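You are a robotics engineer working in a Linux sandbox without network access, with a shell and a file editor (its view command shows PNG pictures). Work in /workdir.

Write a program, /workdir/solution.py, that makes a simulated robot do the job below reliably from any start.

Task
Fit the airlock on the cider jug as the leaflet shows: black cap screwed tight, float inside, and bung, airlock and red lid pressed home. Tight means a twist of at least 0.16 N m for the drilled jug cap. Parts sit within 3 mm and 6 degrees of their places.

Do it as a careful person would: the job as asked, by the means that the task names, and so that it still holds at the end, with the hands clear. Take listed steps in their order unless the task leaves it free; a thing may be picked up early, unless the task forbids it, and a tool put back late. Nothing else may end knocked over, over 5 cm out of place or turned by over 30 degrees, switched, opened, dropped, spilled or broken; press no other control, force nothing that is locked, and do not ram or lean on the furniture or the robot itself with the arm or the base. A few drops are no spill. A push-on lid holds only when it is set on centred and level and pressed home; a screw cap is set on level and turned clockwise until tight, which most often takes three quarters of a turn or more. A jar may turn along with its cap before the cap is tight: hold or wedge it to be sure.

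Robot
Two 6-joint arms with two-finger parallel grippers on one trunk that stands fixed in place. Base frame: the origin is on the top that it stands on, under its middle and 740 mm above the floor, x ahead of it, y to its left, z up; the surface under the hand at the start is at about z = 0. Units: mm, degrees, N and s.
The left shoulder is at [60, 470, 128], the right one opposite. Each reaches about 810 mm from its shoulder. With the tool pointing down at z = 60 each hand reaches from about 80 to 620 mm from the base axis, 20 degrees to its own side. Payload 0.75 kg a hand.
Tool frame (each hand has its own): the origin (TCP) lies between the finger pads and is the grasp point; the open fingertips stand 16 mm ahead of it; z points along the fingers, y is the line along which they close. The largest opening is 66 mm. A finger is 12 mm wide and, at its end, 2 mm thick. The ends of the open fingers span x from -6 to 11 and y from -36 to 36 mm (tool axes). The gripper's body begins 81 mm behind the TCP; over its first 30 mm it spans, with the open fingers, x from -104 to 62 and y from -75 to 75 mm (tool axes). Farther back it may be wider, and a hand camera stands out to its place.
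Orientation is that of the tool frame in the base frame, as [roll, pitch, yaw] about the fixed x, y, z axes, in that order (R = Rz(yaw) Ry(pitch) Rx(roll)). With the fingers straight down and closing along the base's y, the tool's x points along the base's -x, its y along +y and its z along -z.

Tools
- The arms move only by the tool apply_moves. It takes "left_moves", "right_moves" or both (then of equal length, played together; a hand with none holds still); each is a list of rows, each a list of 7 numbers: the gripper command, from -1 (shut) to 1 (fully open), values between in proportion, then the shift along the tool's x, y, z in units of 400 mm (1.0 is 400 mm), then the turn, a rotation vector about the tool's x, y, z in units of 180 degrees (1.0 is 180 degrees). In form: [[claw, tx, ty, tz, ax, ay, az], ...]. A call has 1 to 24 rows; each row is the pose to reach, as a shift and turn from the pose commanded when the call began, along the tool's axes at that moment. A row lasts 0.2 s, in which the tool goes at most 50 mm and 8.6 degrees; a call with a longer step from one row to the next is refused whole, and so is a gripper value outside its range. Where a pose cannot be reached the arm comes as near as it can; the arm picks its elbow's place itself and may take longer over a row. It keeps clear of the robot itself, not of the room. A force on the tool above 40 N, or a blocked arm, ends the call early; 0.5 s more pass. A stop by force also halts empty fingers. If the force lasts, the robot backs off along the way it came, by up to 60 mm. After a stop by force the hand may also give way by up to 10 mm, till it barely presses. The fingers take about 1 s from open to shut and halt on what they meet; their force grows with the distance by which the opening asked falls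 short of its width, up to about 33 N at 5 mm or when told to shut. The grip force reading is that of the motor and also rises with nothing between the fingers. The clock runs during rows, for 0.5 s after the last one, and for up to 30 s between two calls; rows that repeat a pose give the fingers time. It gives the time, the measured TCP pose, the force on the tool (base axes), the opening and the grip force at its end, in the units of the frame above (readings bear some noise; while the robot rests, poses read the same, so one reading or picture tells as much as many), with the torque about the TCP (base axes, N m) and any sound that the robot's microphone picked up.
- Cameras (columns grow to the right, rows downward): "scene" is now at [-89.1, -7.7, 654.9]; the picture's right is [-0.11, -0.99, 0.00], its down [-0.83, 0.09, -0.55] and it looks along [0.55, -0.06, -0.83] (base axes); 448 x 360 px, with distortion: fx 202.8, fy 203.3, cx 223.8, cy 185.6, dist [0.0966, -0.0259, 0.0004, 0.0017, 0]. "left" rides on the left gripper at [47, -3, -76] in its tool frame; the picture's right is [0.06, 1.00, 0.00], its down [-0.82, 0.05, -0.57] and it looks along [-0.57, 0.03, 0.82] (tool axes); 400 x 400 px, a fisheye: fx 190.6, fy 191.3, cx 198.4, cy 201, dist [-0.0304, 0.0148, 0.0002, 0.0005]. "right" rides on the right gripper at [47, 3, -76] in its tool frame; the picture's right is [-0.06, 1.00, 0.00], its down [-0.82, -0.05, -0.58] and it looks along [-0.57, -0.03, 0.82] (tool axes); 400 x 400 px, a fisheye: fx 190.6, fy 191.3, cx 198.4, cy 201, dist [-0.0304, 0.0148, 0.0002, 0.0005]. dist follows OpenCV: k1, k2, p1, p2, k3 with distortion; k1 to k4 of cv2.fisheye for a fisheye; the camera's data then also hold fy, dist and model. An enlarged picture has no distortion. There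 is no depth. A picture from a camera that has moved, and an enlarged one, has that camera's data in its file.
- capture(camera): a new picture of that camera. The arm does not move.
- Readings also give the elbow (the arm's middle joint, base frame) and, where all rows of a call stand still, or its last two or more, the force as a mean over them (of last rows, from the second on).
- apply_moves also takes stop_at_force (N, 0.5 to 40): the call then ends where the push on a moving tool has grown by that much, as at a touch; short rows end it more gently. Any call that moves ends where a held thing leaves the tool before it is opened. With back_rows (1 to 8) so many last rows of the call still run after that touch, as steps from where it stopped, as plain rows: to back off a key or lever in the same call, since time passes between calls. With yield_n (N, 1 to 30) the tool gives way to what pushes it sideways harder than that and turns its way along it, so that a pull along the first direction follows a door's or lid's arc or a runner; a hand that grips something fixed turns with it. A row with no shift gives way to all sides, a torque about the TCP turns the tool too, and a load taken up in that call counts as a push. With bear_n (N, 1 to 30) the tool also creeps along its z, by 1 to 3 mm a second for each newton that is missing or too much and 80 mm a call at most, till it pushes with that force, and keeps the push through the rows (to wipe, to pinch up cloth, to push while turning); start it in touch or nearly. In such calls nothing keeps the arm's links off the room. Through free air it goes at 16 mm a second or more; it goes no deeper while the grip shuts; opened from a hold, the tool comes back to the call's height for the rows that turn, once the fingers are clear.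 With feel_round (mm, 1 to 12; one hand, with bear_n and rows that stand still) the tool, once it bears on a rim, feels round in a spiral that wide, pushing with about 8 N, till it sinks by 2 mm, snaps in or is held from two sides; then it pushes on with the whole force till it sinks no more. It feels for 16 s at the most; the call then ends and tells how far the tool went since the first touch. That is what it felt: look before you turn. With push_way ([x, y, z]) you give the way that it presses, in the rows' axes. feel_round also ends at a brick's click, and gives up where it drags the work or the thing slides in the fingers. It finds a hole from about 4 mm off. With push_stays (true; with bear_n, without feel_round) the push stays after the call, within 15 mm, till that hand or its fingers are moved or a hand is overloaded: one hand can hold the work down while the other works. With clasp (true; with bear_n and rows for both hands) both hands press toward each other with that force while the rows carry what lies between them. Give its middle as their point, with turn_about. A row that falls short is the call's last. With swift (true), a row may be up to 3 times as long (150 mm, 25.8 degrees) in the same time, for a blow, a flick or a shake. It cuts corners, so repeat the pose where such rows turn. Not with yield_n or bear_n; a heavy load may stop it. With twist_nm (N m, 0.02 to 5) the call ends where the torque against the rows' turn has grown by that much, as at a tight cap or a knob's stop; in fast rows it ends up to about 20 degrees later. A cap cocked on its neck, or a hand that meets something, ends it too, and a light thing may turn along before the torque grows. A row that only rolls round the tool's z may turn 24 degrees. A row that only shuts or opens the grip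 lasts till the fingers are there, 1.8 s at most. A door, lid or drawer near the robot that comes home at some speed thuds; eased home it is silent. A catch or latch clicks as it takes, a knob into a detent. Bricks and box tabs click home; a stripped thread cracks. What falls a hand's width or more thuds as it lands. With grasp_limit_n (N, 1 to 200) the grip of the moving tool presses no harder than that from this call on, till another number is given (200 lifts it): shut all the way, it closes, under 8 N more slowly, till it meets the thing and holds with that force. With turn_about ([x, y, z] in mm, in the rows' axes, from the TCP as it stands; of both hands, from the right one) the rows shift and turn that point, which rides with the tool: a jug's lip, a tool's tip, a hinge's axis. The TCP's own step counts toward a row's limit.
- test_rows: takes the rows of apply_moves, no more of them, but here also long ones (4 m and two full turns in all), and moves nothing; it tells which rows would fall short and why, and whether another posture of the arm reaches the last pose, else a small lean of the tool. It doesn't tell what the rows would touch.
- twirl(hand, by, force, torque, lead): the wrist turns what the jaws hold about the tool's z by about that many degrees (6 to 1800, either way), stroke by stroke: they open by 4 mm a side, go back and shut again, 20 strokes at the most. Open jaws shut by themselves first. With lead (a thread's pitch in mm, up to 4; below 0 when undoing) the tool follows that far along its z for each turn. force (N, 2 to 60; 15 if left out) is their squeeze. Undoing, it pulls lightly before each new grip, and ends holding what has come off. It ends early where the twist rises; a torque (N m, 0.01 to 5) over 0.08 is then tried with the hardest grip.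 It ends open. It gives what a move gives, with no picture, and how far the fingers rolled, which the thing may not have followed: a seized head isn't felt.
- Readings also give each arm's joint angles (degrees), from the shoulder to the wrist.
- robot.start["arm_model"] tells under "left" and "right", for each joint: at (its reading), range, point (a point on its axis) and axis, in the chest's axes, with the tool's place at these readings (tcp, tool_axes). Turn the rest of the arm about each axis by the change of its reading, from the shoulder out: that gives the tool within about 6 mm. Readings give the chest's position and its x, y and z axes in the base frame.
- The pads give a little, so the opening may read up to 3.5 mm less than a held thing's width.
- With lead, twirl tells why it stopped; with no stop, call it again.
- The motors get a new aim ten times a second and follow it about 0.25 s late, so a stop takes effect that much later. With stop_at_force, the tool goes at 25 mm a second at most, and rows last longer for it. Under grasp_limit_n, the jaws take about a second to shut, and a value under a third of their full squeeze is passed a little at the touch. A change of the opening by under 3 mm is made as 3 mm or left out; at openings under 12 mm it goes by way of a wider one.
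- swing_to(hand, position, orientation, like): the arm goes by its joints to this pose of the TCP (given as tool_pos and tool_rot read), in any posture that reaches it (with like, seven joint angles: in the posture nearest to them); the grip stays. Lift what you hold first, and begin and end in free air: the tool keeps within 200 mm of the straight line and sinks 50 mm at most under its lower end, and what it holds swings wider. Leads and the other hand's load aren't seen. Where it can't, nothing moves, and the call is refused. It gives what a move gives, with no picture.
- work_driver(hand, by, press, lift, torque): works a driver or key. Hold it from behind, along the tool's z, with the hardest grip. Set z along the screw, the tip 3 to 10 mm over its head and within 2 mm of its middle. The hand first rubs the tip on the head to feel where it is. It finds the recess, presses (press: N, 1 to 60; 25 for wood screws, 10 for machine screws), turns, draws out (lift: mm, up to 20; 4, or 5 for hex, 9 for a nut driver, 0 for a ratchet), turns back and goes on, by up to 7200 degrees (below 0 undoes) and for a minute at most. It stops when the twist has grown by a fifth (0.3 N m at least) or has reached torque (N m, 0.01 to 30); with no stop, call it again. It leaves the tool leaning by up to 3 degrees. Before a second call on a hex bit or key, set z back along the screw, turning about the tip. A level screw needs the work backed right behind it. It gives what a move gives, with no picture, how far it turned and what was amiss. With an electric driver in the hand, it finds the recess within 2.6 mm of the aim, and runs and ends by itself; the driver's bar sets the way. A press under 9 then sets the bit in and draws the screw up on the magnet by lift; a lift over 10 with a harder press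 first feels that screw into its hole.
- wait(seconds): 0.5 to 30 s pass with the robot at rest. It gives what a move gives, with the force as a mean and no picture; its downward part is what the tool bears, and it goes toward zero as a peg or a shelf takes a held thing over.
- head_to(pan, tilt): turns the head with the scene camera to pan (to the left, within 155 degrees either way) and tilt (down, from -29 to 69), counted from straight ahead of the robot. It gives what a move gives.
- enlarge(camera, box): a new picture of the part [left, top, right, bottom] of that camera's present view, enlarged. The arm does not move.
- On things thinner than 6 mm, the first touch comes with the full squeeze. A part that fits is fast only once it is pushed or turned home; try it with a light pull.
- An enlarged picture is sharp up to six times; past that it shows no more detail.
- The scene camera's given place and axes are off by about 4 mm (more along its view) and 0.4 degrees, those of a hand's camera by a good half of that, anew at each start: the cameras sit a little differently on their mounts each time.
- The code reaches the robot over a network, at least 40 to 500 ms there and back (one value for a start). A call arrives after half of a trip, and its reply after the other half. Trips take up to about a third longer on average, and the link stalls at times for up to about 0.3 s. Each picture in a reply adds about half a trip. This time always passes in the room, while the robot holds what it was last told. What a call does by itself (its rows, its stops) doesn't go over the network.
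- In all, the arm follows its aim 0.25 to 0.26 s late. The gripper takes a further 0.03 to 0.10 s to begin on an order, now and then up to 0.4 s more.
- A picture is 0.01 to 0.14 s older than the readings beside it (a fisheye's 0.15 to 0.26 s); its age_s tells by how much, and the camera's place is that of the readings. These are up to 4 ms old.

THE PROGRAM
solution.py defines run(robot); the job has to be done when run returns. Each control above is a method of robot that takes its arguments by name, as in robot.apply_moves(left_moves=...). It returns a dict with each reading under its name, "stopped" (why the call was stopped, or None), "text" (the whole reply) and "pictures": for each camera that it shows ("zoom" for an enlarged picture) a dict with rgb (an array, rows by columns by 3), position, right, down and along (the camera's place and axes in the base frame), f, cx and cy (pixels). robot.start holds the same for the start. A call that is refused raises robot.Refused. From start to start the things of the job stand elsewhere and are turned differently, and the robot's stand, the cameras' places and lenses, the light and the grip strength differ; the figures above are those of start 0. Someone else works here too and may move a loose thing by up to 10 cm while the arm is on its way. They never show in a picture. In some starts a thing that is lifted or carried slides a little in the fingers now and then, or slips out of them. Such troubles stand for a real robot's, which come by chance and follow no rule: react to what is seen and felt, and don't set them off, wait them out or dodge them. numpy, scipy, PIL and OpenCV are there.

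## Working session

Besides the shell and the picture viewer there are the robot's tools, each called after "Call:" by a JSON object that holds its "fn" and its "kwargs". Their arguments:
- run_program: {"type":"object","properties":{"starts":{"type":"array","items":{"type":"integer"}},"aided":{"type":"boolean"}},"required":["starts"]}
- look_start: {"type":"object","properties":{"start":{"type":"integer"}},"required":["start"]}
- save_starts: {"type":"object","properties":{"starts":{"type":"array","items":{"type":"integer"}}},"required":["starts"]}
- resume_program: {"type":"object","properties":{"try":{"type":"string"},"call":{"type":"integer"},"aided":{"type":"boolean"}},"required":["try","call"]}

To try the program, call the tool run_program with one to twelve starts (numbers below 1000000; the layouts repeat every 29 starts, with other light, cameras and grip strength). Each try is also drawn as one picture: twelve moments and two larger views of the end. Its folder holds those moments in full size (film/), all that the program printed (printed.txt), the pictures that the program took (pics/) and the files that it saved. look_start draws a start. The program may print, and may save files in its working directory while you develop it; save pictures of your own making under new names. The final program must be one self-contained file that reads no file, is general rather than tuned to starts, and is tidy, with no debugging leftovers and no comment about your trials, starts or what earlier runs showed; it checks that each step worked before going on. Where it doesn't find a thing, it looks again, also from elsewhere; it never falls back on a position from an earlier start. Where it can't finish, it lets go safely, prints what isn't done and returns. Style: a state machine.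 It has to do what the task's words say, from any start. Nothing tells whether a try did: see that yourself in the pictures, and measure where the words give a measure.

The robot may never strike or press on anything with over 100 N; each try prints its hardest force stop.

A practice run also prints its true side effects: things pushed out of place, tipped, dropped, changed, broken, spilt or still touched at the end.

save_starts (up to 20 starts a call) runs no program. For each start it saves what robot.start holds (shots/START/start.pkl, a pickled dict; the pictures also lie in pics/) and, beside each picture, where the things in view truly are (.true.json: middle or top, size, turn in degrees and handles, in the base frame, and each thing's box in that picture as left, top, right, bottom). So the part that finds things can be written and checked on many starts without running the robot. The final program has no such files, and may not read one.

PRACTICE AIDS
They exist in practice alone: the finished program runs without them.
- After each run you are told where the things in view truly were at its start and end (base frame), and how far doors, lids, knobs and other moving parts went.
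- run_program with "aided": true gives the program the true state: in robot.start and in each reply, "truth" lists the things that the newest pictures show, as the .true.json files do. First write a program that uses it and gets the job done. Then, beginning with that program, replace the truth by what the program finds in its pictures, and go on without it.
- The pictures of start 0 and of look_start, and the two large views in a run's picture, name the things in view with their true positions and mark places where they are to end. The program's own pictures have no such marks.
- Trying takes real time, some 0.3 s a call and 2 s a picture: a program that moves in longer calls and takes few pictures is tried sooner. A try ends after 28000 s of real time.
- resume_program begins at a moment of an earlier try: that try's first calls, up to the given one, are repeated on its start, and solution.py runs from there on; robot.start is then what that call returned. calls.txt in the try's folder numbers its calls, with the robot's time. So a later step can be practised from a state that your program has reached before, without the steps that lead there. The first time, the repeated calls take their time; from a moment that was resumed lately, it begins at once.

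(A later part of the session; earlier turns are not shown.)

```bash
cd /workdir; cat src/g_job.py
```

```text
# ---------------------------------------------------------------- the job

HOVER = 55.                       # how far over a part the hand first looks at it
SPINS = np.arange(0., 360., 10.)  # the turns about its axis at which a standing part can be taken
ROLLS = np.r_[-14:15:7, 166:195:7]   # and a lying one
RELAY = 2.5                       # the cost of setting a part down on its way
TWIST = .28                       # N m more than a free cap takes: it is tight with room to spare
PRESS = 33.                       # N: seats any push fit, and stays under the arm's overload stop
SETBACKS = 10                     # for one part, before the job is given up
SHIFT = 100.                      # how far someone else may move a thing
CORNER = np.array([8.6, 0, 16])   # the fingertips' lower corner, in the tool frame


# The tool's pose in the part's frame, the fingers' opening, and where the part is set down on its way, if anywhere.
Way = namedtuple('Way', 'cost arm grip opening stopover', defaults=[None])


def tool_rotation(pitch):
    """The fingers lean from straight down toward +x, with the camera on the lower side."""
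    return about('y', -pitch) @ np.diag([-1., 1., -1.])


def standing_grip(low, pitch):
    """The tool's pose in the frame of a standing part: the axis runs through the fingers' lower corner at `low`."""
    rotation = tool_rotation(pitch)
    corner, tip = rotation @ CORNER, rotation @ (CORNER - [5 * max(0, 1 - pitch / 45), 0, 0])
    return pose([-tip[0], 0, low - corner[2]], rotation)


def lying_grip(waist, pitch):
    """The tool's pose in the frame of a lying part: the fingertips reach 9 mm past its axis."""
    rotation = tool_rotation(pitch)
    return pose(waist * UP - rotation @ [3, 0, 7], rotation)


def grips_for(part, tilt):
    """The grips for a part that rests at a tilt, each with a cost."""
    if tilt == 90:
        return [(((pitch - 62) / 30) ** 2, lying_grip(part.waist, pitch)) for pitch in (55, 62, 70, 80, 90)]
    frame, low = (part.shape.flip, part.shape.top - part.waist) if tilt else (pose(), part.low)
    return [(((pitch - 40) / 25) ** 2, frame @ standing_grip(low, pitch)) for pitch in (0, 15, *range(25, 56, 5))]


def spare_grips(part):
    """Grips from either end that only serve to take a lying part out of a tight place."""
    return [(float(waist != part.waist), grip)
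            for waist in [part.waist] + [44, 84] * (part is AIRLOCK) for pitch in (55, 70, 90)
            for grip in (lying_grip(waist, pitch), part.shape.flip @ lying_grip(part.shape.top - waist, pitch))]


def unspun(grip):
    """A grip, spun about the part's axis so that the fingers close along the part's y."""
    return spin(np.degrees(np.arctan2(grip[0, 1], grip[1, 1]))) @ grip


def settled(part, seen):
    """The resting pose that is nearest to a part's pose as it is seen."""
    where = resting(part, middle_of(part, seen), *stance_of(seen))
    return raised(where, (middle_of(part, seen) - middle_of(part, where))[2])


class Job:
    """The state machine. Each state is a method that gives the name of the next one."""

    def __init__(self, robot):
        self.robot = robot
        self.arms = [Arm(robot, side) for side in ('left', 'right')]
        self.arm = self.arms[0]     # the one at work
        self.where = {}             # the pose of each thing on the table, as last seen
        self.surveyed = {}          # the same, as the survey found it
        self.doubted = []           # spots where the survey saw the part, but the hand could not
        self.slack = 0              # how much fainter a find will do, after surveys in vain
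        self.clutter = UNSEEN
        self.table = None           # the survey's map, as long as it can be trusted
        self.done = []              # the parts that are fitted
        self.setbacks = 0
        self.way = None             # the plan for the part
        self.held = None            # the held part's pose in the tool frame
        self.askew = False          # it has slid so far that this pose can't be trusted
        self.goal = None            # the pose that the held part is brought to
        self.on_jug = False         # the part is set on the jug
        self.fast = False           # and it was felt or heard to go home
        self.loose = 0              # the push fits on the jug that are not home
        self.proud = 0              # how far the part stands over its seat
        self.viewpoint = None       # the tool's pose by the jug from which the part's seat is measured
        self.level = 0              # the height of the jug's foot, as seen from there
        self.twists = []            # the twist after each step of screwing

    def run(self):
        state = 'survey'
        while state:
            try:
                state = getattr(self, state)()
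            except (Trouble, self.robot.Refused, ValueError, cv2.error) as trouble:
                print(f'{state}: {trouble}')
                self.setbacks += 1
                state = 'back_off' if self.setbacks <= SETBACKS + 3 else None
            if state == 'survey' and self.setbacks > SETBACKS:
                state = 'finish' if self.held is None else 'stop_over'
        missing = [part.name for part in PARTS if part not in self.done]
        print(f'Not fitted: {", ".join(missing)}.' if missing else 'The airlock is fitted.')

    # what is known

    @property
    def part(self):
        return PARTS[min(len(self.done), len(PARTS) - 1)]

    @property
    def width(self):
        return 2 * self.part.shape.radius

    @property
    def wide(self):
        """The opening with which the fingers go round the part."""
        return min(self.width + 20, WIDEST)

    @property
    def clear(self):
        """How far the hand rises from its grip to be clear of the part."""
        return self.part.shape.top - self.part.low + 15

    @property
    def stack(self):
        """The parts that are on the jug."""
        return self.done + [self.part] * self.on_jug

    def seat(self, part):
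        return raised(self.where[JUG], part.seat)

    def obstacles(self, *without):
        things = [*self.where.items(), *[(part, self.seat(part)) for part in self.stack]]
        return ROBOT + self.clutter + [c for thing, where in things if thing not in without for c in cylinders_of(thing, where)]

    def gripping(self):
        return self.held is not None and .55 * self.width < self.arm.gap < self.width + 4

    def over_goal(self, height):
        """The tool pose that holds the part straight over its goal."""
        return raised(self.goal, height) @ inv(self.held)

    def height(self):
        """How far the held part is over its goal."""
        return (self.arm.tool @ self.held - self.goal)[2, 3]

    def listen(self):
        """Keep count of the loose push fits: each snaps as it goes home, and pops if it comes out again."""
        for arm in self.arms:
            self.loose += arm.heard.count('pop') - arm.heard.count('snap')
            arm.heard = ''
        return self.loose

    def note_viewpoint(self):
        self.viewpoint = inv(self.where[JUG]) @ self.over_goal(max(self.part.entry + 24, self.clear))
        self.level = self.where[JUG][2, 3]

    def note_on_jug(self):
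        self.on_jug, self.twists = True, []
        self.loose += self.part.fixing == 'press'

    def note_off_jug(self):
        self.on_jug, self.fast, self.loose = False, False, max(self.listen() - 1, 0)

    # moving

    def by_jug(self, arm, postures):
        """Whether postures take the arm where the jug could stand after someone has moved it."""
        x, y, _ = self.where[JUG][:3, 3]
        return clearance(arm, postures, [(x, y, JUG.shape.radius + SHIFT, JUG.shape.top)], arm.gap) < 10

    def travel(self, arm, goal):
        """Move along a clear way. Beside the jug, go in short legs and see before each that it is still there."""
        load = balls_of(self.part, self.held) if self.held is not None and arm is self.arm else ()
        postures = paced(route(arm, goal, self.obstacles(), load), 36)
        halts = np.flatnonzero(self.by_jug(arm, postures))[::2] if self.table else []
        for number, leg in enumerate(np.split(postures, halts)):
            if number and self.jug_has_moved():
                raise Trouble('the jug has been moved')
            if not arm.play(leg):
                raise Trouble('the hand was stopped on its way')
        arm.confirm_aim()

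    def park(self, arm):
        """Take an arm out of the head's view: an empty hand goes far aside, a part stays well over the table."""
        outward = -10 if self.held is not None and arm is self.arm else 30
        goal = np.array([np.sign(arm.shoulder[1]) * outward, -35, 95, 0, 105, 0])
        if np.abs(arm.aim - goal).max() > 3:
            self.travel(arm, goal)

    def hover(self, tool):
        """Bring the working hand to a pose, with the other one out of the way."""
        for arm in self.arms:
            if arm is not self.arm:
                self.park(arm)
        self.travel(self.arm, command_for(self.arm.solve(tool)))

    def lower(self, deepest):
        """Let the held part down in small steps until something bears it."""
        owed = 0
        while owed < 3.5 and self.height() > deepest:
            before = self.height()
            self.arm.steer(self.over_goal(before - 2))
            owed = max(0, owed + 1.7 - (before - self.height()))

    def bear_down(self):
        """Push ever harder, until all has snapped home or the fingers slide. Tells whether it took the full force."""
        arm, at_full_force = self.arm, 0
        for _ in range(12):
            if self.listen() <= 0 or at_full_force == 3 or self.height() < -4:
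                break
            arm.push(PRESS)
            at_full_force += arm.force[2] > PRESS - 3
        arm.ease(6)
        return at_full_force == 3

    def grasp(self):
        self.arm.set_opening(0)
        if not self.gripping() or self.part is not BUNG and self.arm.gap < self.width - 5:
            self.held = None
            raise Trouble(f'the fingers have missed the {self.part.name}')

    def let_go(self):
        self.arm.set_opening(self.wide)
        self.held, self.askew = None, False
        self.arm.rise(self.clear)

    # seeing

    def views(self):
        """Views of the table: from the head, and then from the hands, for what the jug hides."""
        for pan, tilt in ((0, 56), (20, 64), (-20, 64)):
            self.robot.head_to(pan=pan, tilt=tilt)
            boxes = [[left, top, left + 140, top + 112] for left in (24, 154, 284) for top in (92, 196)]
            view = stitched([self.robot.enlarge(camera='scene', box=box)['pictures']['zoom'] for box in boxes])
            yield view
            for arm in self.arms if JUG in self.where and pan == 0 else ():
                jug = self.where[JUG][:3, 3]
                spot = jug + 140 * unit((jug - view.eye) * [1, 1, 0])
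                tools = np.array([pose(spot + height * UP) @ spin(SPINS) @ pose([back, 0, 0], tool_rotation(0))
                                  for height, back in grid([200, 280], [-120, -40, 40])]).reshape(-1, 4, 4)
                cameras = (tools @ arm.given_mount)[:, :3, 3]
                costs = awkwardness(arm, tools, 0, self.obstacles(), WIDEST) + (cameras - spot) @ unit(jug - spot) / 100
                if np.isfinite(costs.min()):
                    self.travel(arm, command_for(arm.solve(tools[costs.argmin()])))
                    view_from_hand = arm.look(FLOAT.shape, pose(spot), 150)
                    self.park(arm)
                    yield view_from_hand

    def search(self, table, things, found):
        """Find in a map what earlier ones did not show: first as each thing last rested, then toppled."""
        for thing in things:
            last = stance_of(self.where[thing])[0] if thing in self.where else thing.rests[0]
            doubted, slack = self.doubted * (thing is self.part), self.slack * (thing in (JUG, self.part))
            for tilt in sorted(thing.rests, key=lambda tilt: tilt != last):
                if thing not in found and (where := table.find(thing, tilt, doubted, slack)) is not None:
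                    found[thing] = self.where[thing] = self.surveyed[thing] = where
            if thing in found:
                table.take(thing, found[thing])
            for part in self.stack if thing is JUG and JUG in found else ():
                table.take(part, self.seat(part))

    def jug_has_moved(self):
        picture = self.robot.capture(camera='scene')['pictures']['scene']
        table = Map(View(picture, camera_of(picture)))
        behind = self.surveyed[JUG][:3, 3] + .2 * (self.surveyed[JUG][:3, 3] - table.view.eye) * [1, 1, 0]
        return table.gained('amber', self.table, behind, 200) > .7

    def sight(self, thing, shape, guess, reach, others=()):
        """Where the working hand sees a thing that should be near a guess, or else near one of the others.

        Where the guess is a rough one, a second, wider look may follow; that has to show the thing clearly.
        """
        arm, load = self.arm, self.part.shape
        for reach, least in [(reach, .58 if others else .5)] + [(reach + 20, .7)] * (reach >= 10):
            view, box = arm.look(shape, guess, reach), (reach, reach, .7 * reach)
            covers = [] if self.held is None else [(load, load.swollen(arm.tool @ self.held, 1.5))]
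            seen, quality = view.locate(shape, guess, box, .7 + np.sqrt(np.diag(arm.doubt)[3:5].max()), covers)
            if others:
                seen, quality = view.likeliest(shape, (seen, quality), others, box)
            if quality > least:
                return seen
        raise Trouble(f'the {thing.name} is not where it was')

    def sight_part(self, reach, tilts=()):
        """Find the part on the table; it may have come to rest at one of the tilts."""
        part = self.part
        others = [resting(part, middle_of(part, self.where[part]), *stance) for stance in stances(part, tilts)]
        seen = self.sight(part, part.shape, self.where[part], reach, others)
        expected = resting(part, middle_of(part, self.surveyed[part]), *stance_of(seen))
        self.where[part] = settled(part, self.arm.learn(seen, expected, part.shape.middle))

    def sight_jug(self, reach):
        """Find the jug by the topmost thing on it, and aim at the part's seat."""
        top = [JUG, *[part for part in self.done if part is not FLOAT]][-1]
        seen = self.sight(top, IN_STACK[top], self.seat(top), reach)
        seen = self.arm.learn(seen, raised(self.surveyed[JUG], top.seat), top.shape.top)
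        self.where[JUG] = pose(put(seen, top.shape.top * UP)[0] - (top.seat + top.shape.top) * UP)
        self.goal[:3, 3] = self.seat(self.part)[:3, 3]

    def sight_fitted(self, reach):
        """Find the part that has been set on the jug. Gives its tilt."""
        part = self.part
        seen = self.sight(part, IN_STACK[part], raised(self.seat(part), self.proud), reach)
< truncated lines 304-317 >
...(9, -15), (9, 30), (9, -30)):
            guess = arm.tool @ pose([3, 0, 9], about('y', swivel)) @ pose([-3, 0, -9]) @ self.held
            seen, quality = view.locate(part.shape, guess, (reach,) * 3, 5, squash=squash)
            fits.append((seen, quality - .1 * (swivel != 0)))
            if quality > .65:
                break
        seen, quality = max(fits, key=lambda fit: fit[1])
        self.askew = quality < .45
        if self.askew:
            raise Trouble(f'the {part.name} sits badly in the fingers')
        self.held = inv(unspun(inv(seen) @ arm.tool))

    # planning

    def easiest(self, arm, where, grip, rise, *without, opening=None):
        """The least cost of a grip as it is spun round the part at one pose or at each of many, and that grip."""
        grips = spin(ROLLS if stance_of(where.reshape(-1, 4, 4)[0])[0] == 90 else SPINS) @ grip
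        costs = awkwardness(arm, where[..., None, :, :] @ grips, rise, self.obstacles(*without), opening or self.wide)
        return costs.min(-1), grips[costs.argmin(-1)]

    def fitting(self, arm, grip):
        """The cost of bringing the part home by a grip, and the tool's pose on the seated part."""
        mouth = raised(self.seat(self.part), max(self.part.entry - 18, 0))
        return self.easiest(arm, mouth, grip, max(45, self.clear), *self.stack, self.part)

    def takings(self, where, grips):
        """The ways to pick the part up; where it is hemmed in, the fingers open less."""
        for arm in self.arms:
            for cost, grip in grips:
                for extra, opening in ((0, self.wide), (.6, self.width + 10)):
                    taking, turned = self.easiest(arm, where, grip, HOVER, self.part, opening=opening)
                    if np.isfinite(taking):
                        yield Way(cost + extra + taking, arm, turned, opening)

    def free_places(self, tilt):
        """Poses to set the part down at, and the cost of bringing it home from each."""
        part = self.part
        spots = grid(np.arange(150, 451, 50), span(200, 50), [0])
        spots = spots[gaps(spots, self.obstacles(part)) > part.shape.middle + 50]
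        places = np.array([resting(part, spot, tilt, yaw) for spot in spots for yaw in range(0, 360 if tilt else 1, 30)])
        costs = [cost + self.fitting(arm, grip)[0] + self.easiest(arm, places, grip, HOVER, part)[0]
                 for arm in self.arms for cost, grip in grips_for(part, tilt)]
        return places, np.min(costs, 0)

    def relay(self, way, places, onward):
        """A way that goes on to the best of the free places."""
        costs = self.easiest(way.arm, places, unspun(way.grip), HOVER, self.part)[0] + onward
        return way._replace(cost=way.cost + costs.min() + RELAY, stopover=places[costs.argmin()])

    # the states

    def survey(self):
        """Find the jug and the parts that are on the table, with the hands out of the way."""
        self.table = None
        for arm in self.arms:
            self.park(arm)
        away = self.done + [self.part] * (self.held is not None or self.on_jug and self.setbacks < 2)
        wanted = [thing for thing in (JUG, AIRLOCK, CAP, LID, FLOAT, BLOCK, BUNG) if thing not in away]
        found, maps = {}, []
        for view in self.views():
            maps.append(Map(view))
            self.search(maps[-1], wanted, found)
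            self.clutter = maps[0].clutter()
            missing = [thing for thing in wanted if thing in (JUG, self.part) and thing not in found]
            if not missing:
                break
        if len(maps) > 1:
            self.robot.head_to(pan=0, tilt=56)
        if JUG in found:
            self.table = maps[0]
            if self.on_jug and self.part in found:
                self.note_off_jug()
            if self.on_jug or not missing:
                return 'plan'
        self.doubted, self.slack = [], min(self.slack + .1, .3)
        if JUG in found and self.viewpoint is not None:
            return 'retake'
        raise Trouble(f'the {missing[0].name} is nowhere to be seen')

    def plan(self):
        """Choose the hand and the grip, and a place to hand the part over if no one hand can bring it home."""
        if self.done == PARTS:
            return 'finish'
        if self.on_jug:
            return {'screw': 'regrip', 'press': 'tamp', 'let_in': 'inspect'}[self.part.fixing]
        if self.held is not None:
            return 'carry'
        if self.part not in self.where:
            return 'survey'
        where = self.where[self.part]
        tilt = stance_of(where)[0]
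        takings = list(self.takings(where, grips_for(self.part, tilt)))
        ways = [way._replace(cost=way.cost + self.fitting(way.arm, way.grip)[0]) for way in takings]
        if min([way.cost for way in ways], default=np.inf) > RELAY:
            if tilt == 90 and not takings:
                takings = self.takings(where, spare_grips(self.part))
            places, onward = self.free_places(min(tilt, 90))
            ways += [self.relay(way, places, onward) for way in takings]
        ways = [way for way in ways if np.isfinite(way.cost)]
        if not ways:
            self.doubted.append(middle_of(self.part, where))
            raise Trouble(f'no hand can bring the {self.part.name} to the jug')
        self.way = min(ways, key=lambda way: way.cost)
        self.arm = self.way.arm
        return 'pick'

    def pick(self):
        arm, part, grip = self.arm, self.part, self.way.grip
        planned = self.where[part]
        arm.opening = WIDEST if arm.mount is None else self.way.opening
        self.hover(raised(planned @ grip, HOVER))
        if arm.mount is None:
            arm.measure_mount()
        self.doubted.append(middle_of(part, planned))
        self.sight_part(28, part.rests)
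        self.doubted.clear()
        if angle_between(planned[:3, 2], self.where[part][:3, 2]) > 15 or norm((planned - self.where[part])[:3, 3]) > 30:
            self.setbacks += 1
            return 'plan' if self.setbacks <= SETBACKS else 'back_off'
        arm.set_opening(self.way.opening)
        arm.steer(raised(self.where[part] @ grip, 26))
        self.sight_part(8)
        arm.settle(self.where[part] @ grip)
        self.held = inv(unspun(inv(self.where.pop(part)) @ arm.tool))
        self.grasp()
        self.slack = 0
        arm.rise(HOVER)
        self.sight_load()
        return 'carry' if self.way.stopover is None else 'put_down'

    def stop_over(self):
        """Choose where to set down a part that can't be fitted as it is held."""
        grip = inv(self.held)
        places, onward = self.free_places(90 if angle_between(grip[:3, 2], -UP) > 58 else self.part.rests[0])
        self.way = self.relay(Way(0, self.arm, grip, 0), places, onward.clip(None, 99))
        if not np.isfinite(self.way.cost):
            raise Trouble(f'the {self.part.name} can be brought nowhere as it is held')
        return 'put_down'

    def put_down(self):
        arm, part, place = self.arm, self.part, self.way.stopover
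        self.goal = place @ self.easiest(arm, place, inv(self.held), HOVER)[1] @ self.held
        self.hover(self.over_goal(HOVER))
        if not self.askew:
            self.sight_load()
        arm.settle(self.over_goal(30 if self.askew else 12))
        self.lower(-15)
        arm.ease()
        self.where[part] = settled(part, arm.tool @ self.held)
        self.let_go()
        self.setbacks += 1
        return 'survey'

    def carry(self):
        cost, grip = self.fitting(self.arm, inv(self.held))
        if self.askew or not np.isfinite(cost):
            return 'stop_over'
        self.goal = self.seat(self.part) @ grip @ self.held
        self.note_viewpoint()
        self.hover(self.over_goal(self.part.entry + 30))
        self.sight_load()
        self.sight_jug(22)
        return 'set_on'

    def set_on(self):
        """Centre the part over its seat and let it down; where it meets the rim, try again and a little aside."""
        arm, part = self.arm, self.part
        for aside in ((0, 0), (0, 0), (1.5, 0), (-1.5, 0), (0, 1.5), (0, -1.5)):
            arm.settle(self.over_goal(part.entry + 24), 2)
            self.sight_jug(8)
            arm.settle(self.over_goal(part.entry + 4), .7)
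            self.sight_load()
            with suppress(Trouble):      # from so near, the part may hide too much; then the last sighting stands
                self.sight_jug(1.4)
            self.goal[:3, 3] += self.goal[:3, :2] @ aside
            arm.settle(self.over_goal(part.entry + 2), .5)
            self.lower(part.entry - put(inv(self.held), CORNER)[0, 2] + 4 if part is FLOAT else -5)
            if self.height() < part.entry - 3:
                self.note_viewpoint()
                self.note_on_jug()
                return part.fixing
            arm.steer(self.over_goal(part.entry + 8))
        raise Trouble(f'the {part.name} does not go in')

    def retake(self):
        """A part that slipped from the fingers may have stayed on the jug. If it isn't in, lift it off again."""
        arm, part = self.arm, self.part
        if part is not FLOAT:
            ways = [(cost, *self.fitting(arm, grip)) for cost, grip in grips_for(part, 0)]
            _, cost, grip = min(ways, key=lambda way: way[0] + way[1])
            if not np.isfinite(cost):
                raise Trouble('the top of the jug is out of reach')
            self.proud = part.entry / 2
            self.reach_for(grip, self.wide, 0)
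            self.grasp()
            self.note_viewpoint()
            if self.proud > part.entry - 3:
                self.held = inv(unspun(inv(self.held)))
                arm.rise(30)
                return 'carry'
        self.note_on_jug()
        return part.fixing

    def screw(self):
        """Turn the cap clockwise as far as the arm can, or until it is tight."""
        arm = self.arm
        for angle in range(0, 360, 15):
            caps = pose((arm.tool @ self.held)[:3, 3], about('z', -angle - np.array([0, 5, 10, 15.])) @ self.goal[:3, :3])
            tools = caps @ inv(self.held)
            if self.fast or not np.isfinite(awkwardness(arm, tools[-1:], 25, self.obstacles(CAP), self.wide)[0]):
                break
            postures = arm.solve(tools)
            way = np.clip((postures[-1] - postures[0]) / .5, -1, 1)
            weight = 5 if len(self.twists) < 24 else 15      # once the thread has caught, weight keeps the jug from turning
            if not arm.play([command_for(posture, way) - arm.giving(weight * UP) for posture in postures[1:]]):
                raise Trouble('the hand was stopped while it turned the cap')
            self.twists.append(arm.torque[2])
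            self.fast = np.mean(self.twists[-2:]) > min(np.median(self.twists), .25) + TWIST
        arm.ease()
        self.proud = self.height()
        self.let_go()
        return 'inspect' if self.fast or len(self.twists) > 100 else 'regrip'

    def regrip(self):
        """Take the cap anew, where the longest clockwise stroke begins."""
        arm, strokes = self.arm, []
        for pitch in range(0, 61, 10):
            grips = spin(SPINS) @ standing_grip(CAP.low, pitch)
            costs = awkwardness(arm, self.seat(CAP) @ grips, 35, self.obstacles(CAP), self.wide)
            lengths = [np.argmin(np.r_[np.roll(costs[::-1], k + 1) < 2.2, False]) for k in range(len(SPINS))]
            strokes.append((max(lengths), grips[np.argmax(lengths)]))
        length, grip = max(strokes, key=lambda stroke: stroke[0])
        if length < 3:
            raise Trouble('the hand has no room to turn the cap')
        self.reach_for(grip, self.wide, 0)
        self.grasp()
        return 'screw'

    def reach_for(self, grip, opening, over):
        """Bring the fingers to a grip on the part that is on the jug, or `over` mm above that."""
        arm = self.arm
        arm.opening = opening
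        self.hover(raised(self.seat(self.part) @ grip, self.proud + self.clear + 3))
        self.sight_fitted(12)
        self.goal = self.seat(self.part)
        arm.settle(raised(self.goal @ grip, self.proud + over))
        self.held = inv(arm.tool) @ raised(self.goal, self.proud) if not over else inv(grip)

    def press(self):
        """Press the part home. It is let go only if it is in deep enough to stay."""
        self.bear_down()
        self.proud = max(self.height(), 0)
        if self.listen() > 0 and self.proud > self.part.entry / 2:
            self.note_off_jug()
            raise Trouble(f'the {self.part.name} does not go in')
        self.let_go()
        self.fast = self.listen() <= 0
        return 'inspect' if self.fast else 'tamp'

    def tamp(self):
        """Press the part home with the fingertips on its top, where they can't slide."""
        arm, part = self.arm, self.part
        ways = [self.easiest(arm, self.seat(part), standing_grip(part.shape.top, pitch), self.clear, *self.stack)
                for pitch in range(0, 51, 10)]
        cost, grip = min(ways, key=lambda way: way[0])
        if not np.isfinite(cost):
            raise Trouble(f'the top of the {part.name} is out of reach')
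        self.reach_for(grip, .7 * self.width, 5)
        self.loose = max(self.listen(), 1)
        self.lower(-12)
        self.goal = arm.tool @ self.held
        if self.bear_down():
            self.loose = 0
        self.held, self.fast = None, self.listen() <= 0
        arm.rise(20)
        return 'inspect'

    def let_in(self):
        self.fast, self.proud = True, 0
        self.let_go()
        return 'inspect'

    def inspect(self):
        """Look at the part from where its seat was measured, or a little higher: it has to sit low and level."""
        part = self.part
        self.arm.opening = self.wide
        self.hover(raised(self.where[JUG] @ self.viewpoint, 8 * (self.setbacks % 3)))
        if part is FLOAT:
            self.sight_jug(10)
            self.level = self.where[JUG][2, 3]
        tilt = self.sight_fitted(5 if part is FLOAT else 10)
        if not self.fast or self.proud > 4.5 or tilt > 6:
            raise Trouble(f'the {part.name} is not home')
        self.done.append(part)
        self.on_jug, self.fast, self.viewpoint, self.setbacks, self.slack = False, False, None, 0, 0
        return 'plan'

    def back_off(self):
        """After a setback: get clear, keeping a part that is carried, and look at everything anew."""
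        arm = self.arm
        arm.ease()
        if self.on_jug or not self.gripping():
            arm.set_opening(self.wide if arm.gap > 2 else 0)     # shut fingers could catch a part from within
            self.held, self.askew = None, False
        arm.rise(self.clear)
        for _ in range(5):
            if JUG in self.where and self.by_jug(arm, arm.joints):
                arm.rise(50)
        return 'survey'

    def finish(self):
        for arm in self.arms:
            self.park(arm)


def run(robot):
    Job(robot).run()
```

```bash
cd /workdir; cat src/a_geometry.py src/b_shapes.py src/c_vision.py
```

```text
"""Fit an airlock on a cider jug: cap, bung, airlock, float and lid, in the leaflet's order.

Lengths are in mm, angles in degrees, forces in N. A pose is a 4 x 4 matrix. The frame of a
thing has its origin in the middle of its lower end, and its z along its axis.
"""
from collections import namedtuple
from contextlib import suppress
from dataclasses import dataclass

import cv2
import numpy as np
from scipy.spatial.transform import Rotation

UP = np.array([0., 0., 1.])
inv, norm = np.linalg.inv, np.linalg.norm


class Trouble(Exception):
    """A step did not work out; the message tells how."""


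# ---------------------------------------------------------------- geometry

def unit(vectors):
    return vectors / norm(vectors, axis=-1, keepdims=True)


def turn(vector):
    return Rotation.from_rotvec(np.radians(vector)).as_matrix()


def turn_of(rotation):
    return np.degrees(Rotation.from_matrix(rotation).as_rotvec())


def about(axis, angle):
    """Rotations about 'y' or 'z', one for each angle."""
    c, s = np.cos(np.radians(angle)), np.sin(np.radians(angle))
    o, i = np.zeros_like(c), np.ones_like(c)
    rows = [[c, o, s], [o, i, o], [-s, o, c]] if axis == 'y' else [[c, -s, o], [s, c, o], [o, o, i]]
    return np.moveaxis(np.array(rows), (0, 1), (-2, -1))


def pose(position=(0, 0, 0), rotation=np.eye(3)):
    shape = np.broadcast_shapes(np.shape(position)[:-1], np.shape(rotation)[:-2])
    result = np.zeros(shape + (4, 4))
    result[..., :3, :3], result[..., :3, 3], result[..., 3, 3] = rotation, position, 1
    return result


def spin(angle):
    return pose(rotation=about('z', angle))


def raised(poses, height):
    return pose(np.multiply.outer(height, UP)) @ poses


def put(poses, points):
    """Points, given in the frame of each pose, in the outer frame."""
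    return np.atleast_2d(points) @ np.swapaxes(poses[..., :3, :3], -1, -2) + poses[..., None, :3, 3]


def nudged(start, change, pivot):
    """A pose shifted by change[:3] and tilted by change[3:5] about a point on its axis."""
    tilt = pose(pivot * UP, turn([change[3], change[4], 0])) @ pose(-pivot * UP)
    return pose(change[:3]) @ start @ tilt


def angle_between(a, b):
    return np.degrees(np.arccos(np.clip(unit(a) @ unit(b), -1, 1)))


def grid(*axes):
    return np.stack(np.meshgrid(*axes, indexing='ij'), -1).reshape(-1, len(axes)).astype(float)


def span(reach, step):
    return step * np.arange(-(reach // step), reach // step + 1)


def lattice(reach):
    """Shifts that fill a box, and the step between them."""
    step = max(1.5, np.prod(reach) ** (1 / 3) / 6)
    return grid(*[span(r, step) for r in reach]), step


# ---------------------------------------------------------------- the things

class Shape:
    """A body of revolution. Its outer profile, its bore and its rings are (height, radius) pairs."""

    def __init__(self, outer, rings, bore=((0, 0),)):
        self.outer, self.rings, self.bore = np.array(outer, float), rings, np.array(bore, float)
        self.sides = [(a, b) for a, b in zip(outer, outer[1:]) if b[0] - a[0] > 2]
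        self.top, self.radius = self.outer[-1, 0], self.outer[:, 1].max()
        self.middle = (self.outer[0, 0] + self.top) / 2
        self.flip = pose(self.top * UP, about('y', 180))

    def hides(self, points, eye):
        """Which points the body hides from the eye; all in its own frame."""
        depths = np.r_[np.arange(.5, 8, .75), np.arange(8, 2 * self.radius + self.top - self.outer[0, 0], 2.)]
        rays = points[:, None] + unit(eye - points)[:, None] * depths[:, None]
        z, r = rays[..., 2], np.hypot(rays[..., 0], rays[..., 1])
        outer = np.minimum(*[np.interp(z + skin, *self.outer.T, left=0, right=0) for skin in (-.25, .25)])
        bore = np.maximum(*[np.interp(z + skin, *self.bore.T) for skin in (-.25, .25)])
        return ((r < outer - .25) & (r > bore + .25 * (bore > 0))).any(1)

    def swollen(self, where, by):
        """A pose that also makes the body larger all round."""
        scale = np.diag([1 + by / self.radius, 1 + by / self.radius, 1 + by / self.middle, 1])
        return where @ pose(-by * UP) @ scale

    def edges(self, eye, step):
        """Points and tangents of the rings and flanks that the eye sees."""
        points, tangents = [], []
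        for z, r in self.rings:
            a = np.linspace(0, 2 * np.pi, int(np.clip(2 * np.pi * r / step, 12, 140)), endpoint=False)
            points.append(np.c_[r * np.cos(a), r * np.sin(a), z + 0 * a])
            tangents.append(np.c_[-np.sin(a), np.cos(a), 0 * a])
        for (z0, r0), (z1, r1) in self.sides:
            grazing = (r0 + (r1 - r0) / (z1 - z0) * (eye[2] - z0)) / max(norm(eye[:2]), 1e-6)
            for way in (-1, 1) if abs(grazing) < 1 else ():
                a = np.arctan2(eye[1], eye[0]) + way * np.arccos(grazing)
                ends = np.array([[r * np.cos(a), r * np.sin(a), z] for z, r in ((z0, r0), (z1, r1))])
                line, tangent = dotted(*ends, step)
                points.append(line)
                tangents.append(tangent)
        points, tangents = np.concatenate(points), np.concatenate(tangents)
        seen = ~self.hides(points, eye)
        return points[seen], tangents[seen]


class Wire:
    """An outline made of open or closed runs of straight edges."""
    middle = 0

    def __init__(self, *runs):
        self.top = np.max(runs, (0, 1))[2]
        self.edge_ends = [ends for run in np.array(runs, float) for ends in zip(run, run[1:])]

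    def edges(self, eye, step):
        return [np.concatenate(column) for column in zip(*[dotted(a, b, step) for a, b in self.edge_ends])]


def fingertips(opening):
    """The outline of the two fingertips, in the tool frame."""
    corners = np.array([(16, 16.8, -20), (8.6, 1.5, 16), (8.6, 0, 16), (-1.4, 0, 16), (-14.2, 3.6, -20)])
    return Wire(*[(corners + [0, opening / 2, 0]) * [1, way, 1] for way in (-1, 1)])


def dotted(start, end, step):
    count = int(np.clip(norm(end - start) / step, 2, 50))
    along = (np.arange(count)[:, None] + .5) / count
    return start + (end - start) * along, np.tile(unit(end - start), (count, 1))


@dataclass(eq=False)
class Thing:
    name: str
    shape: Shape
    mark: tuple          # what tells it on the table: a colour, and the width and height of that patch
    rests: tuple = (0,)  # the tilts at which it can rest on the table, the usual one first
    seat: float = 0      # height of its lower end over the table when it is fitted
    entry: float = 0     # how far over its seat it can first meet what lies beneath
    low: float = 0       # how far down it the fingertips reach when it stands
    waist: float = 0     # where the pads take it when it lies
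    fixing: str = ''     # the state that makes it fast


JUG = Thing('jug', Shape([(0, 61.8), (3, 63), (128, 63), (159, 57.5), (182, 42), (206.5, 16.6), (232, 16.9)],
                         [(0, 61.8), (206.5, 16.4), (232, 17.15), (232, 13)], [(205, 0), (206, 13)]), ('amber', 110, 50))
BLOCK = Thing('block', Wire(*[[(35, 35, z), (35, -35, z), (-35, -35, z), (-35, 35, z), (35, 35, z)] for z in (0, 26)]),
              ('hole', 10, 26))
CAP = Thing('black cap', Shape([(0, 21), (16, 21)], [(0, 21), (0, 18), (16, 21), (16, 9.15)], [(12.5, 18), (12.6, 9.15)]),
            ('dark', 38, 8), (0, 180, 90), seat=219, entry=13, low=4, waist=8, fixing='screw')
BUNG = Thing('bung', Shape([(0, 8.9), (10, 8.9), (10.01, 13.5), (26, 13.5)],
                           [(0, 8.9), (0, 4.5), (10, 13.5), (26, 13.5), (26, 6.1), (24.5, 4.5)], [(24.5, 4.5), (26, 6.1)]),
             ('uneven', 30, 18), (0, 90, 180), seat=225, entry=10, low=13, waist=21, fixing='press')
AIRLOCK = Thing('airlock', Shape([(0, 4.4), (18.3, 4.4), (18.31, 6.9), (34.3, 6.9), (34.31, 18), (96, 18)],
                                 [(1, 4.4), (18.3, 6.9), (34.3, 18), (66.5, 18), (96, 18), (96, 15)], [(40, 0), (41, 15)]),
                ('pale', 50, 18), (90, 180), seat=233, entry=18, low=50, waist=58, fixing='press')
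FLOAT = Thing('float', Shape([(0, 12), (35, 12), (36, 11.3)], [(0, 12), (0, 9), (33, 12), (35.7, 11.6)], [(32.9, 9), (33, 0)]),
              ('pale', 26, 18), (0, 90, 180), seat=283, entry=46, low=25, waist=30, fixing='let_in')
LID = Thing('red lid', Shape([(0, 21), (12, 21), (13, 20.3)], [(0, 21), (0, 19), (10, 21), (12.7, 20.6)], [(9.9, 19), (10, 0)]),
            ('red', 38, 7), (0, 180, 90), seat=319, entry=10, low=2.5, waist=7, fixing='press')
PARTS = [CAP, BUNG, AIRLOCK, FLOAT, LID]
# What the hand sights of each thing in the stack: of the jug its neck, of the float its top.
IN_STACK = {part: part.shape for part in PARTS} | {
    JUG: Shape([(206.5, 16.6), (232, 16.9)], [(206.5, 16.4), (232, 17.15), (232, 13)], [(0, 13)]),
    FLOAT: Shape([(32, 12), (33.9, 12), (35, 12), (36, 11.3)], [(33, 12), (35.7, 11.6)])}


# ---------------------------------------------------------------- seeing

def camera_of(picture):
    return pose(picture['position'], np.column_stack([picture[key] for key in ('right', 'down', 'along')]))


class View:
    """A picture, and the pose of its camera in whatever frame the work is done in."""

    def __init__(self, picture, camera, scale=1.):
        self.picture, self.camera, self.eye, self.scale = picture, camera, camera[:3, 3], scale
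        self.rgb = cv2.resize(picture['rgb'], None, fx=scale, fy=scale, interpolation=cv2.INTER_AREA)
        smooth = cv2.GaussianBlur(self.rgb.astype(np.float32), (0, 0), .9)
        level = cv2.GaussianBlur(smooth.mean(2), (0, 0), 2)[..., None] + 40
        self.gradient = [cv2.Sobel(smooth, -1, *order) / 8 / level for order in ((1, 0), (0, 1))]

    def pixels(self, points):
        lens = self.picture
        x, y, z = np.moveaxis((points - self.eye) @ self.camera[:3, :3], -1, 0)
        if lens.get('model') == 'fisheye':
            r = np.hypot(x, y) + 1e-9
            angle = np.arctan2(r, z)
            stretch = angle * np.polyval([*lens['dist'][::-1], 1], angle ** 2) / r
            x, y = x * stretch, y * stretch
        else:
            k1, k2, p1, p2, k3 = lens.get('dist', np.zeros(5))
            x, y = x / np.maximum(z, 1), y / np.maximum(z, 1)
            r2 = x * x + y * y
            stretch = np.polyval([k3, k2, k1, 1], np.minimum(r2, 2.2))
            x, y = (x * stretch + 2 * p1 * x * y + p2 * (r2 + 2 * x * x),
                    y * stretch + 2 * p2 * x * y + p1 * (r2 + 2 * y * y))
        pixels = np.stack([lens['cx'] + lens['f'] * x, lens['cy'] + lens.get('fy', lens['f']) * y], -1)
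        return (pixels + .5) * self.scale - .5

    def cropped(self, point, reach):
        """The part of an enlarged view that lies within `reach` mm of a point."""
        half = reach * self.pixels_per_mm(point)
        (left, top), (right, bottom) = (self.pixels(point) + [[-half], [half]]).clip(0).astype(int)
        lens = self.picture
        return View(dict(lens, rgb=self.rgb[top:bottom, left:right], cx=lens['cx'] - left, cy=lens['cy'] - top), self.camera)

    def shows(self, pixels):
        inside = ((pixels > 2) & (pixels < np.array(self.rgb.shape[1::-1]) - 3)).all(-1)
        if self.picture.get('model') == 'fisheye':
            inside &= norm(pixels - len(self.rgb) / 2, axis=-1) < .48 * len(self.rgb)
        return inside

    def pixels_per_mm(self, point):
        return self.scale * self.picture['f'] / max((point - self.eye) @ self.camera[:3, 2], .5 * norm(point - self.eye))

    @staticmethod
    def sample(image, pixels):
        return cv2.remap(image, pixels.astype(np.float32), None, cv2.INTER_LINEAR)

    def outline(self, shape, where, others=(), spacing=4):
        """The points of a shape's edges that show, with their pixels and the edges' normals there."""
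        step = spacing / self.pixels_per_mm(put(where, shape.middle * UP)[0])
        points, tangents = shape.edges(put(inv(where), self.eye)[0], step)
        pixels = self.pixels(put(where, points))
        along = unit(self.pixels(put(where, points + .1 * tangents)) - pixels + 1e-9)
        seen = self.shows(pixels)
        for other, place in others:
            seen &= ~other.hides(put(inv(place) @ where, points), put(inv(place), self.eye)[0])
        return points[seen], pixels[seen], along[seen, ::-1] * [-1, 1]

    @staticmethod
    def contrast(gx, gy, nx, ny):
        """The part of the colour gradient that runs along a normal rather than across it."""
        return np.maximum(norm(gx * nx + gy * ny, axis=-1) - norm(gy * nx - gx * ny, axis=-1), 0)

    def scan(self, shape, where, shifts, step, covers=()):
        """How well the outline meets edges at each shift of its pose; the shifts lie `step` apart."""
        scale = min(1., 3 / step / self.pixels_per_mm(put(where, shape.middle * UP)[0]))
        coarse = View(self.picture, self.camera, scale)
        points, _, normals = coarse.outline(shape, where, covers, 2.5)
        if len(points) < 8:
            return np.zeros(len(shifts))
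        maps = []
        for a in np.arange(12) * np.pi / 12:
            edge = self.contrast(*coarse.gradient, np.cos(a), np.sin(a)).astype(np.float32) ** 2
            maps.append(cv2.GaussianBlur(cv2.dilate(edge / (edge + .02 ** 2), np.ones((2, 2))), (0, 0), .8))
        way = np.round(np.arctan2(normals[:, 1], normals[:, 0]) * 12 / np.pi).astype(int) % 12
        pixels = coarse.pixels(put(where, points) + shifts[:, None])
        shown = coarse.shows(pixels)
        column, row = np.moveaxis((pixels + 1).astype(int) * shown[..., None], -1, 0)
        return (np.array(maps)[way, row, column] * shown).mean(1)

    def nearest_edges(self, pixels, normals, width):
        """How far along each normal the likeliest edge lies, and how surely it is one."""
        steps = span(np.ceil(2.5 * width + 1), .5)
        track = pixels[:, None] + normals[:, None] * steps[:, None]
        edge = self.contrast(*[self.sample(g, track) for g in self.gradient], *normals.T[..., None, None])
        before, here, after = edge[:, :-2], edge[:, 1:-1], edge[:, 2:]
        sure = ((here > before) & (here >= after)) * here ** 2 / (here ** 2 + .015 ** 2)
        offset = steps[1:-1] + .25 * np.clip((before - after) / np.minimum(before - 2 * here + after, -1e-9), -1, 1)
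        best = (sure * here ** .25 * np.exp(-.5 * (steps[1:-1] / 1.3 / width) ** 2)).argmax(1)
        return offset[np.arange(len(best)), best], sure[np.arange(len(best)), best]

    def align(self, model, spread, start=None, covers=(), widths=(6, 4, 3, 2, 1.5, 1, 1)):
        """Fit the numbers of a model, which gives (shape, pose) pairs, to the picture's edges.

        Gives the numbers and, for each shape, the share of its outline that lies on an edge.
        """
        numbers = np.zeros(len(spread)) if start is None else np.array(start, float)
        prior = np.diag(np.array(spread, float) ** -2)
        for width in widths:
            items, varied = model(numbers), [model(numbers + .01 * e) for e in np.eye(len(numbers))]
            rows = []
            for i, (shape, where) in enumerate(items):
                points, pixels, normals = self.outline(shape, where, [*covers, *items[:i], *items[i + 1:]])
                if len(points) < 8:
                    return numbers, np.zeros(len(items))
                slopes = [((self.pixels(put(v[i][1], points)) - pixels) * normals).sum(1) / .01 for v in varied]
                rows.append((np.transpose(slopes), *self.nearest_edges(pixels, normals, width)))
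            slope, offset, sure = map(np.concatenate, zip(*rows))
            change = np.zeros(len(numbers))
            for slack in (3, 2, 1, 1, 1, 1):
                weight = sure / 4 / (1 + ((offset - slope @ change) / (.7 * width * slack)) ** 2) ** 2
                change = np.linalg.solve(slope.T * weight @ slope + prior, slope.T * weight @ offset - prior @ numbers)
            numbers = numbers + change
        return numbers, np.array([np.mean(s * (np.abs(o - j @ change) < 1.5)) for j, o, s in rows])

    def locate(self, shape, guess, reach, tilt, covers=(), squash=1.):
        """The pose of a shape within `reach` (mm along each axis) of a guess, and the quality of the fit.

        A soft thing is squashed along its y, to about the given share of its width.
        """
        def model(numbers):
            return [(shape, nudged(guess, numbers, shape.middle) @ np.diag([1, squash + numbers[5], 1, 1]))]

        shifts, step = lattice(reach)
        scores = self.scan(shape, model(np.zeros(6))[0][1], shifts, step, covers)
        fits, shift = [], np.zeros(3)
        while len(fits) < 12 and scores.max() >= 0:
            numbers, (quality,) = self.align(model, [*reach, tilt, tilt, .03 if squash < 1 else 1e-5], [*shift, 0, 0, 0], covers)
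            fits.append((quality - .003 * norm(numbers[:3]), nudged(guess, numbers, shape.middle), quality))
            if len(fits) > 2 and max(fit[0] for fit in fits) > .75:
                break
            shift = shifts[scores.argmax()]
            scores = np.where(norm(shifts - shift, axis=1) < 1.5 * step, -1, scores)
        return max(fits, key=lambda fit: fit[0])[1:]

    def evidence(self, shape, where):
        """The length of a shape's outline that lies on edges, against the length that doesn't."""
        _, pixels, normals = self.outline(shape, where)
        offset, sure = self.nearest_edges(pixels, normals, 1)
        crowd = np.maximum(1 - norm(pixels[:, None] - pixels, axis=-1) / 4, 0).sum(1)
        return ((sure * (np.abs(offset) < 1.5) - .4) / crowd).sum()

    def likeliest(self, shape, fit, guesses, reach):
        """The best of a fit, of those near other guesses, and of the best of them turned end for end."""
        def best(fits):
            return max(fits, key=lambda fit: self.evidence(shape, fit[0]) if fit[1] else -np.inf)

        scores = [self.scan(shape, guess, *lattice(reach)).max() for guess in guesses]
        fit = best([fit] + [self.locate(shape, guesses[number], reach, 6) for number in np.argsort(scores)[-6:]])
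        return best([fit, *[self.locate(shape, fit[0] @ way, (5, 5, 5), 3) for way in (pose(), shape.flip)]])
```

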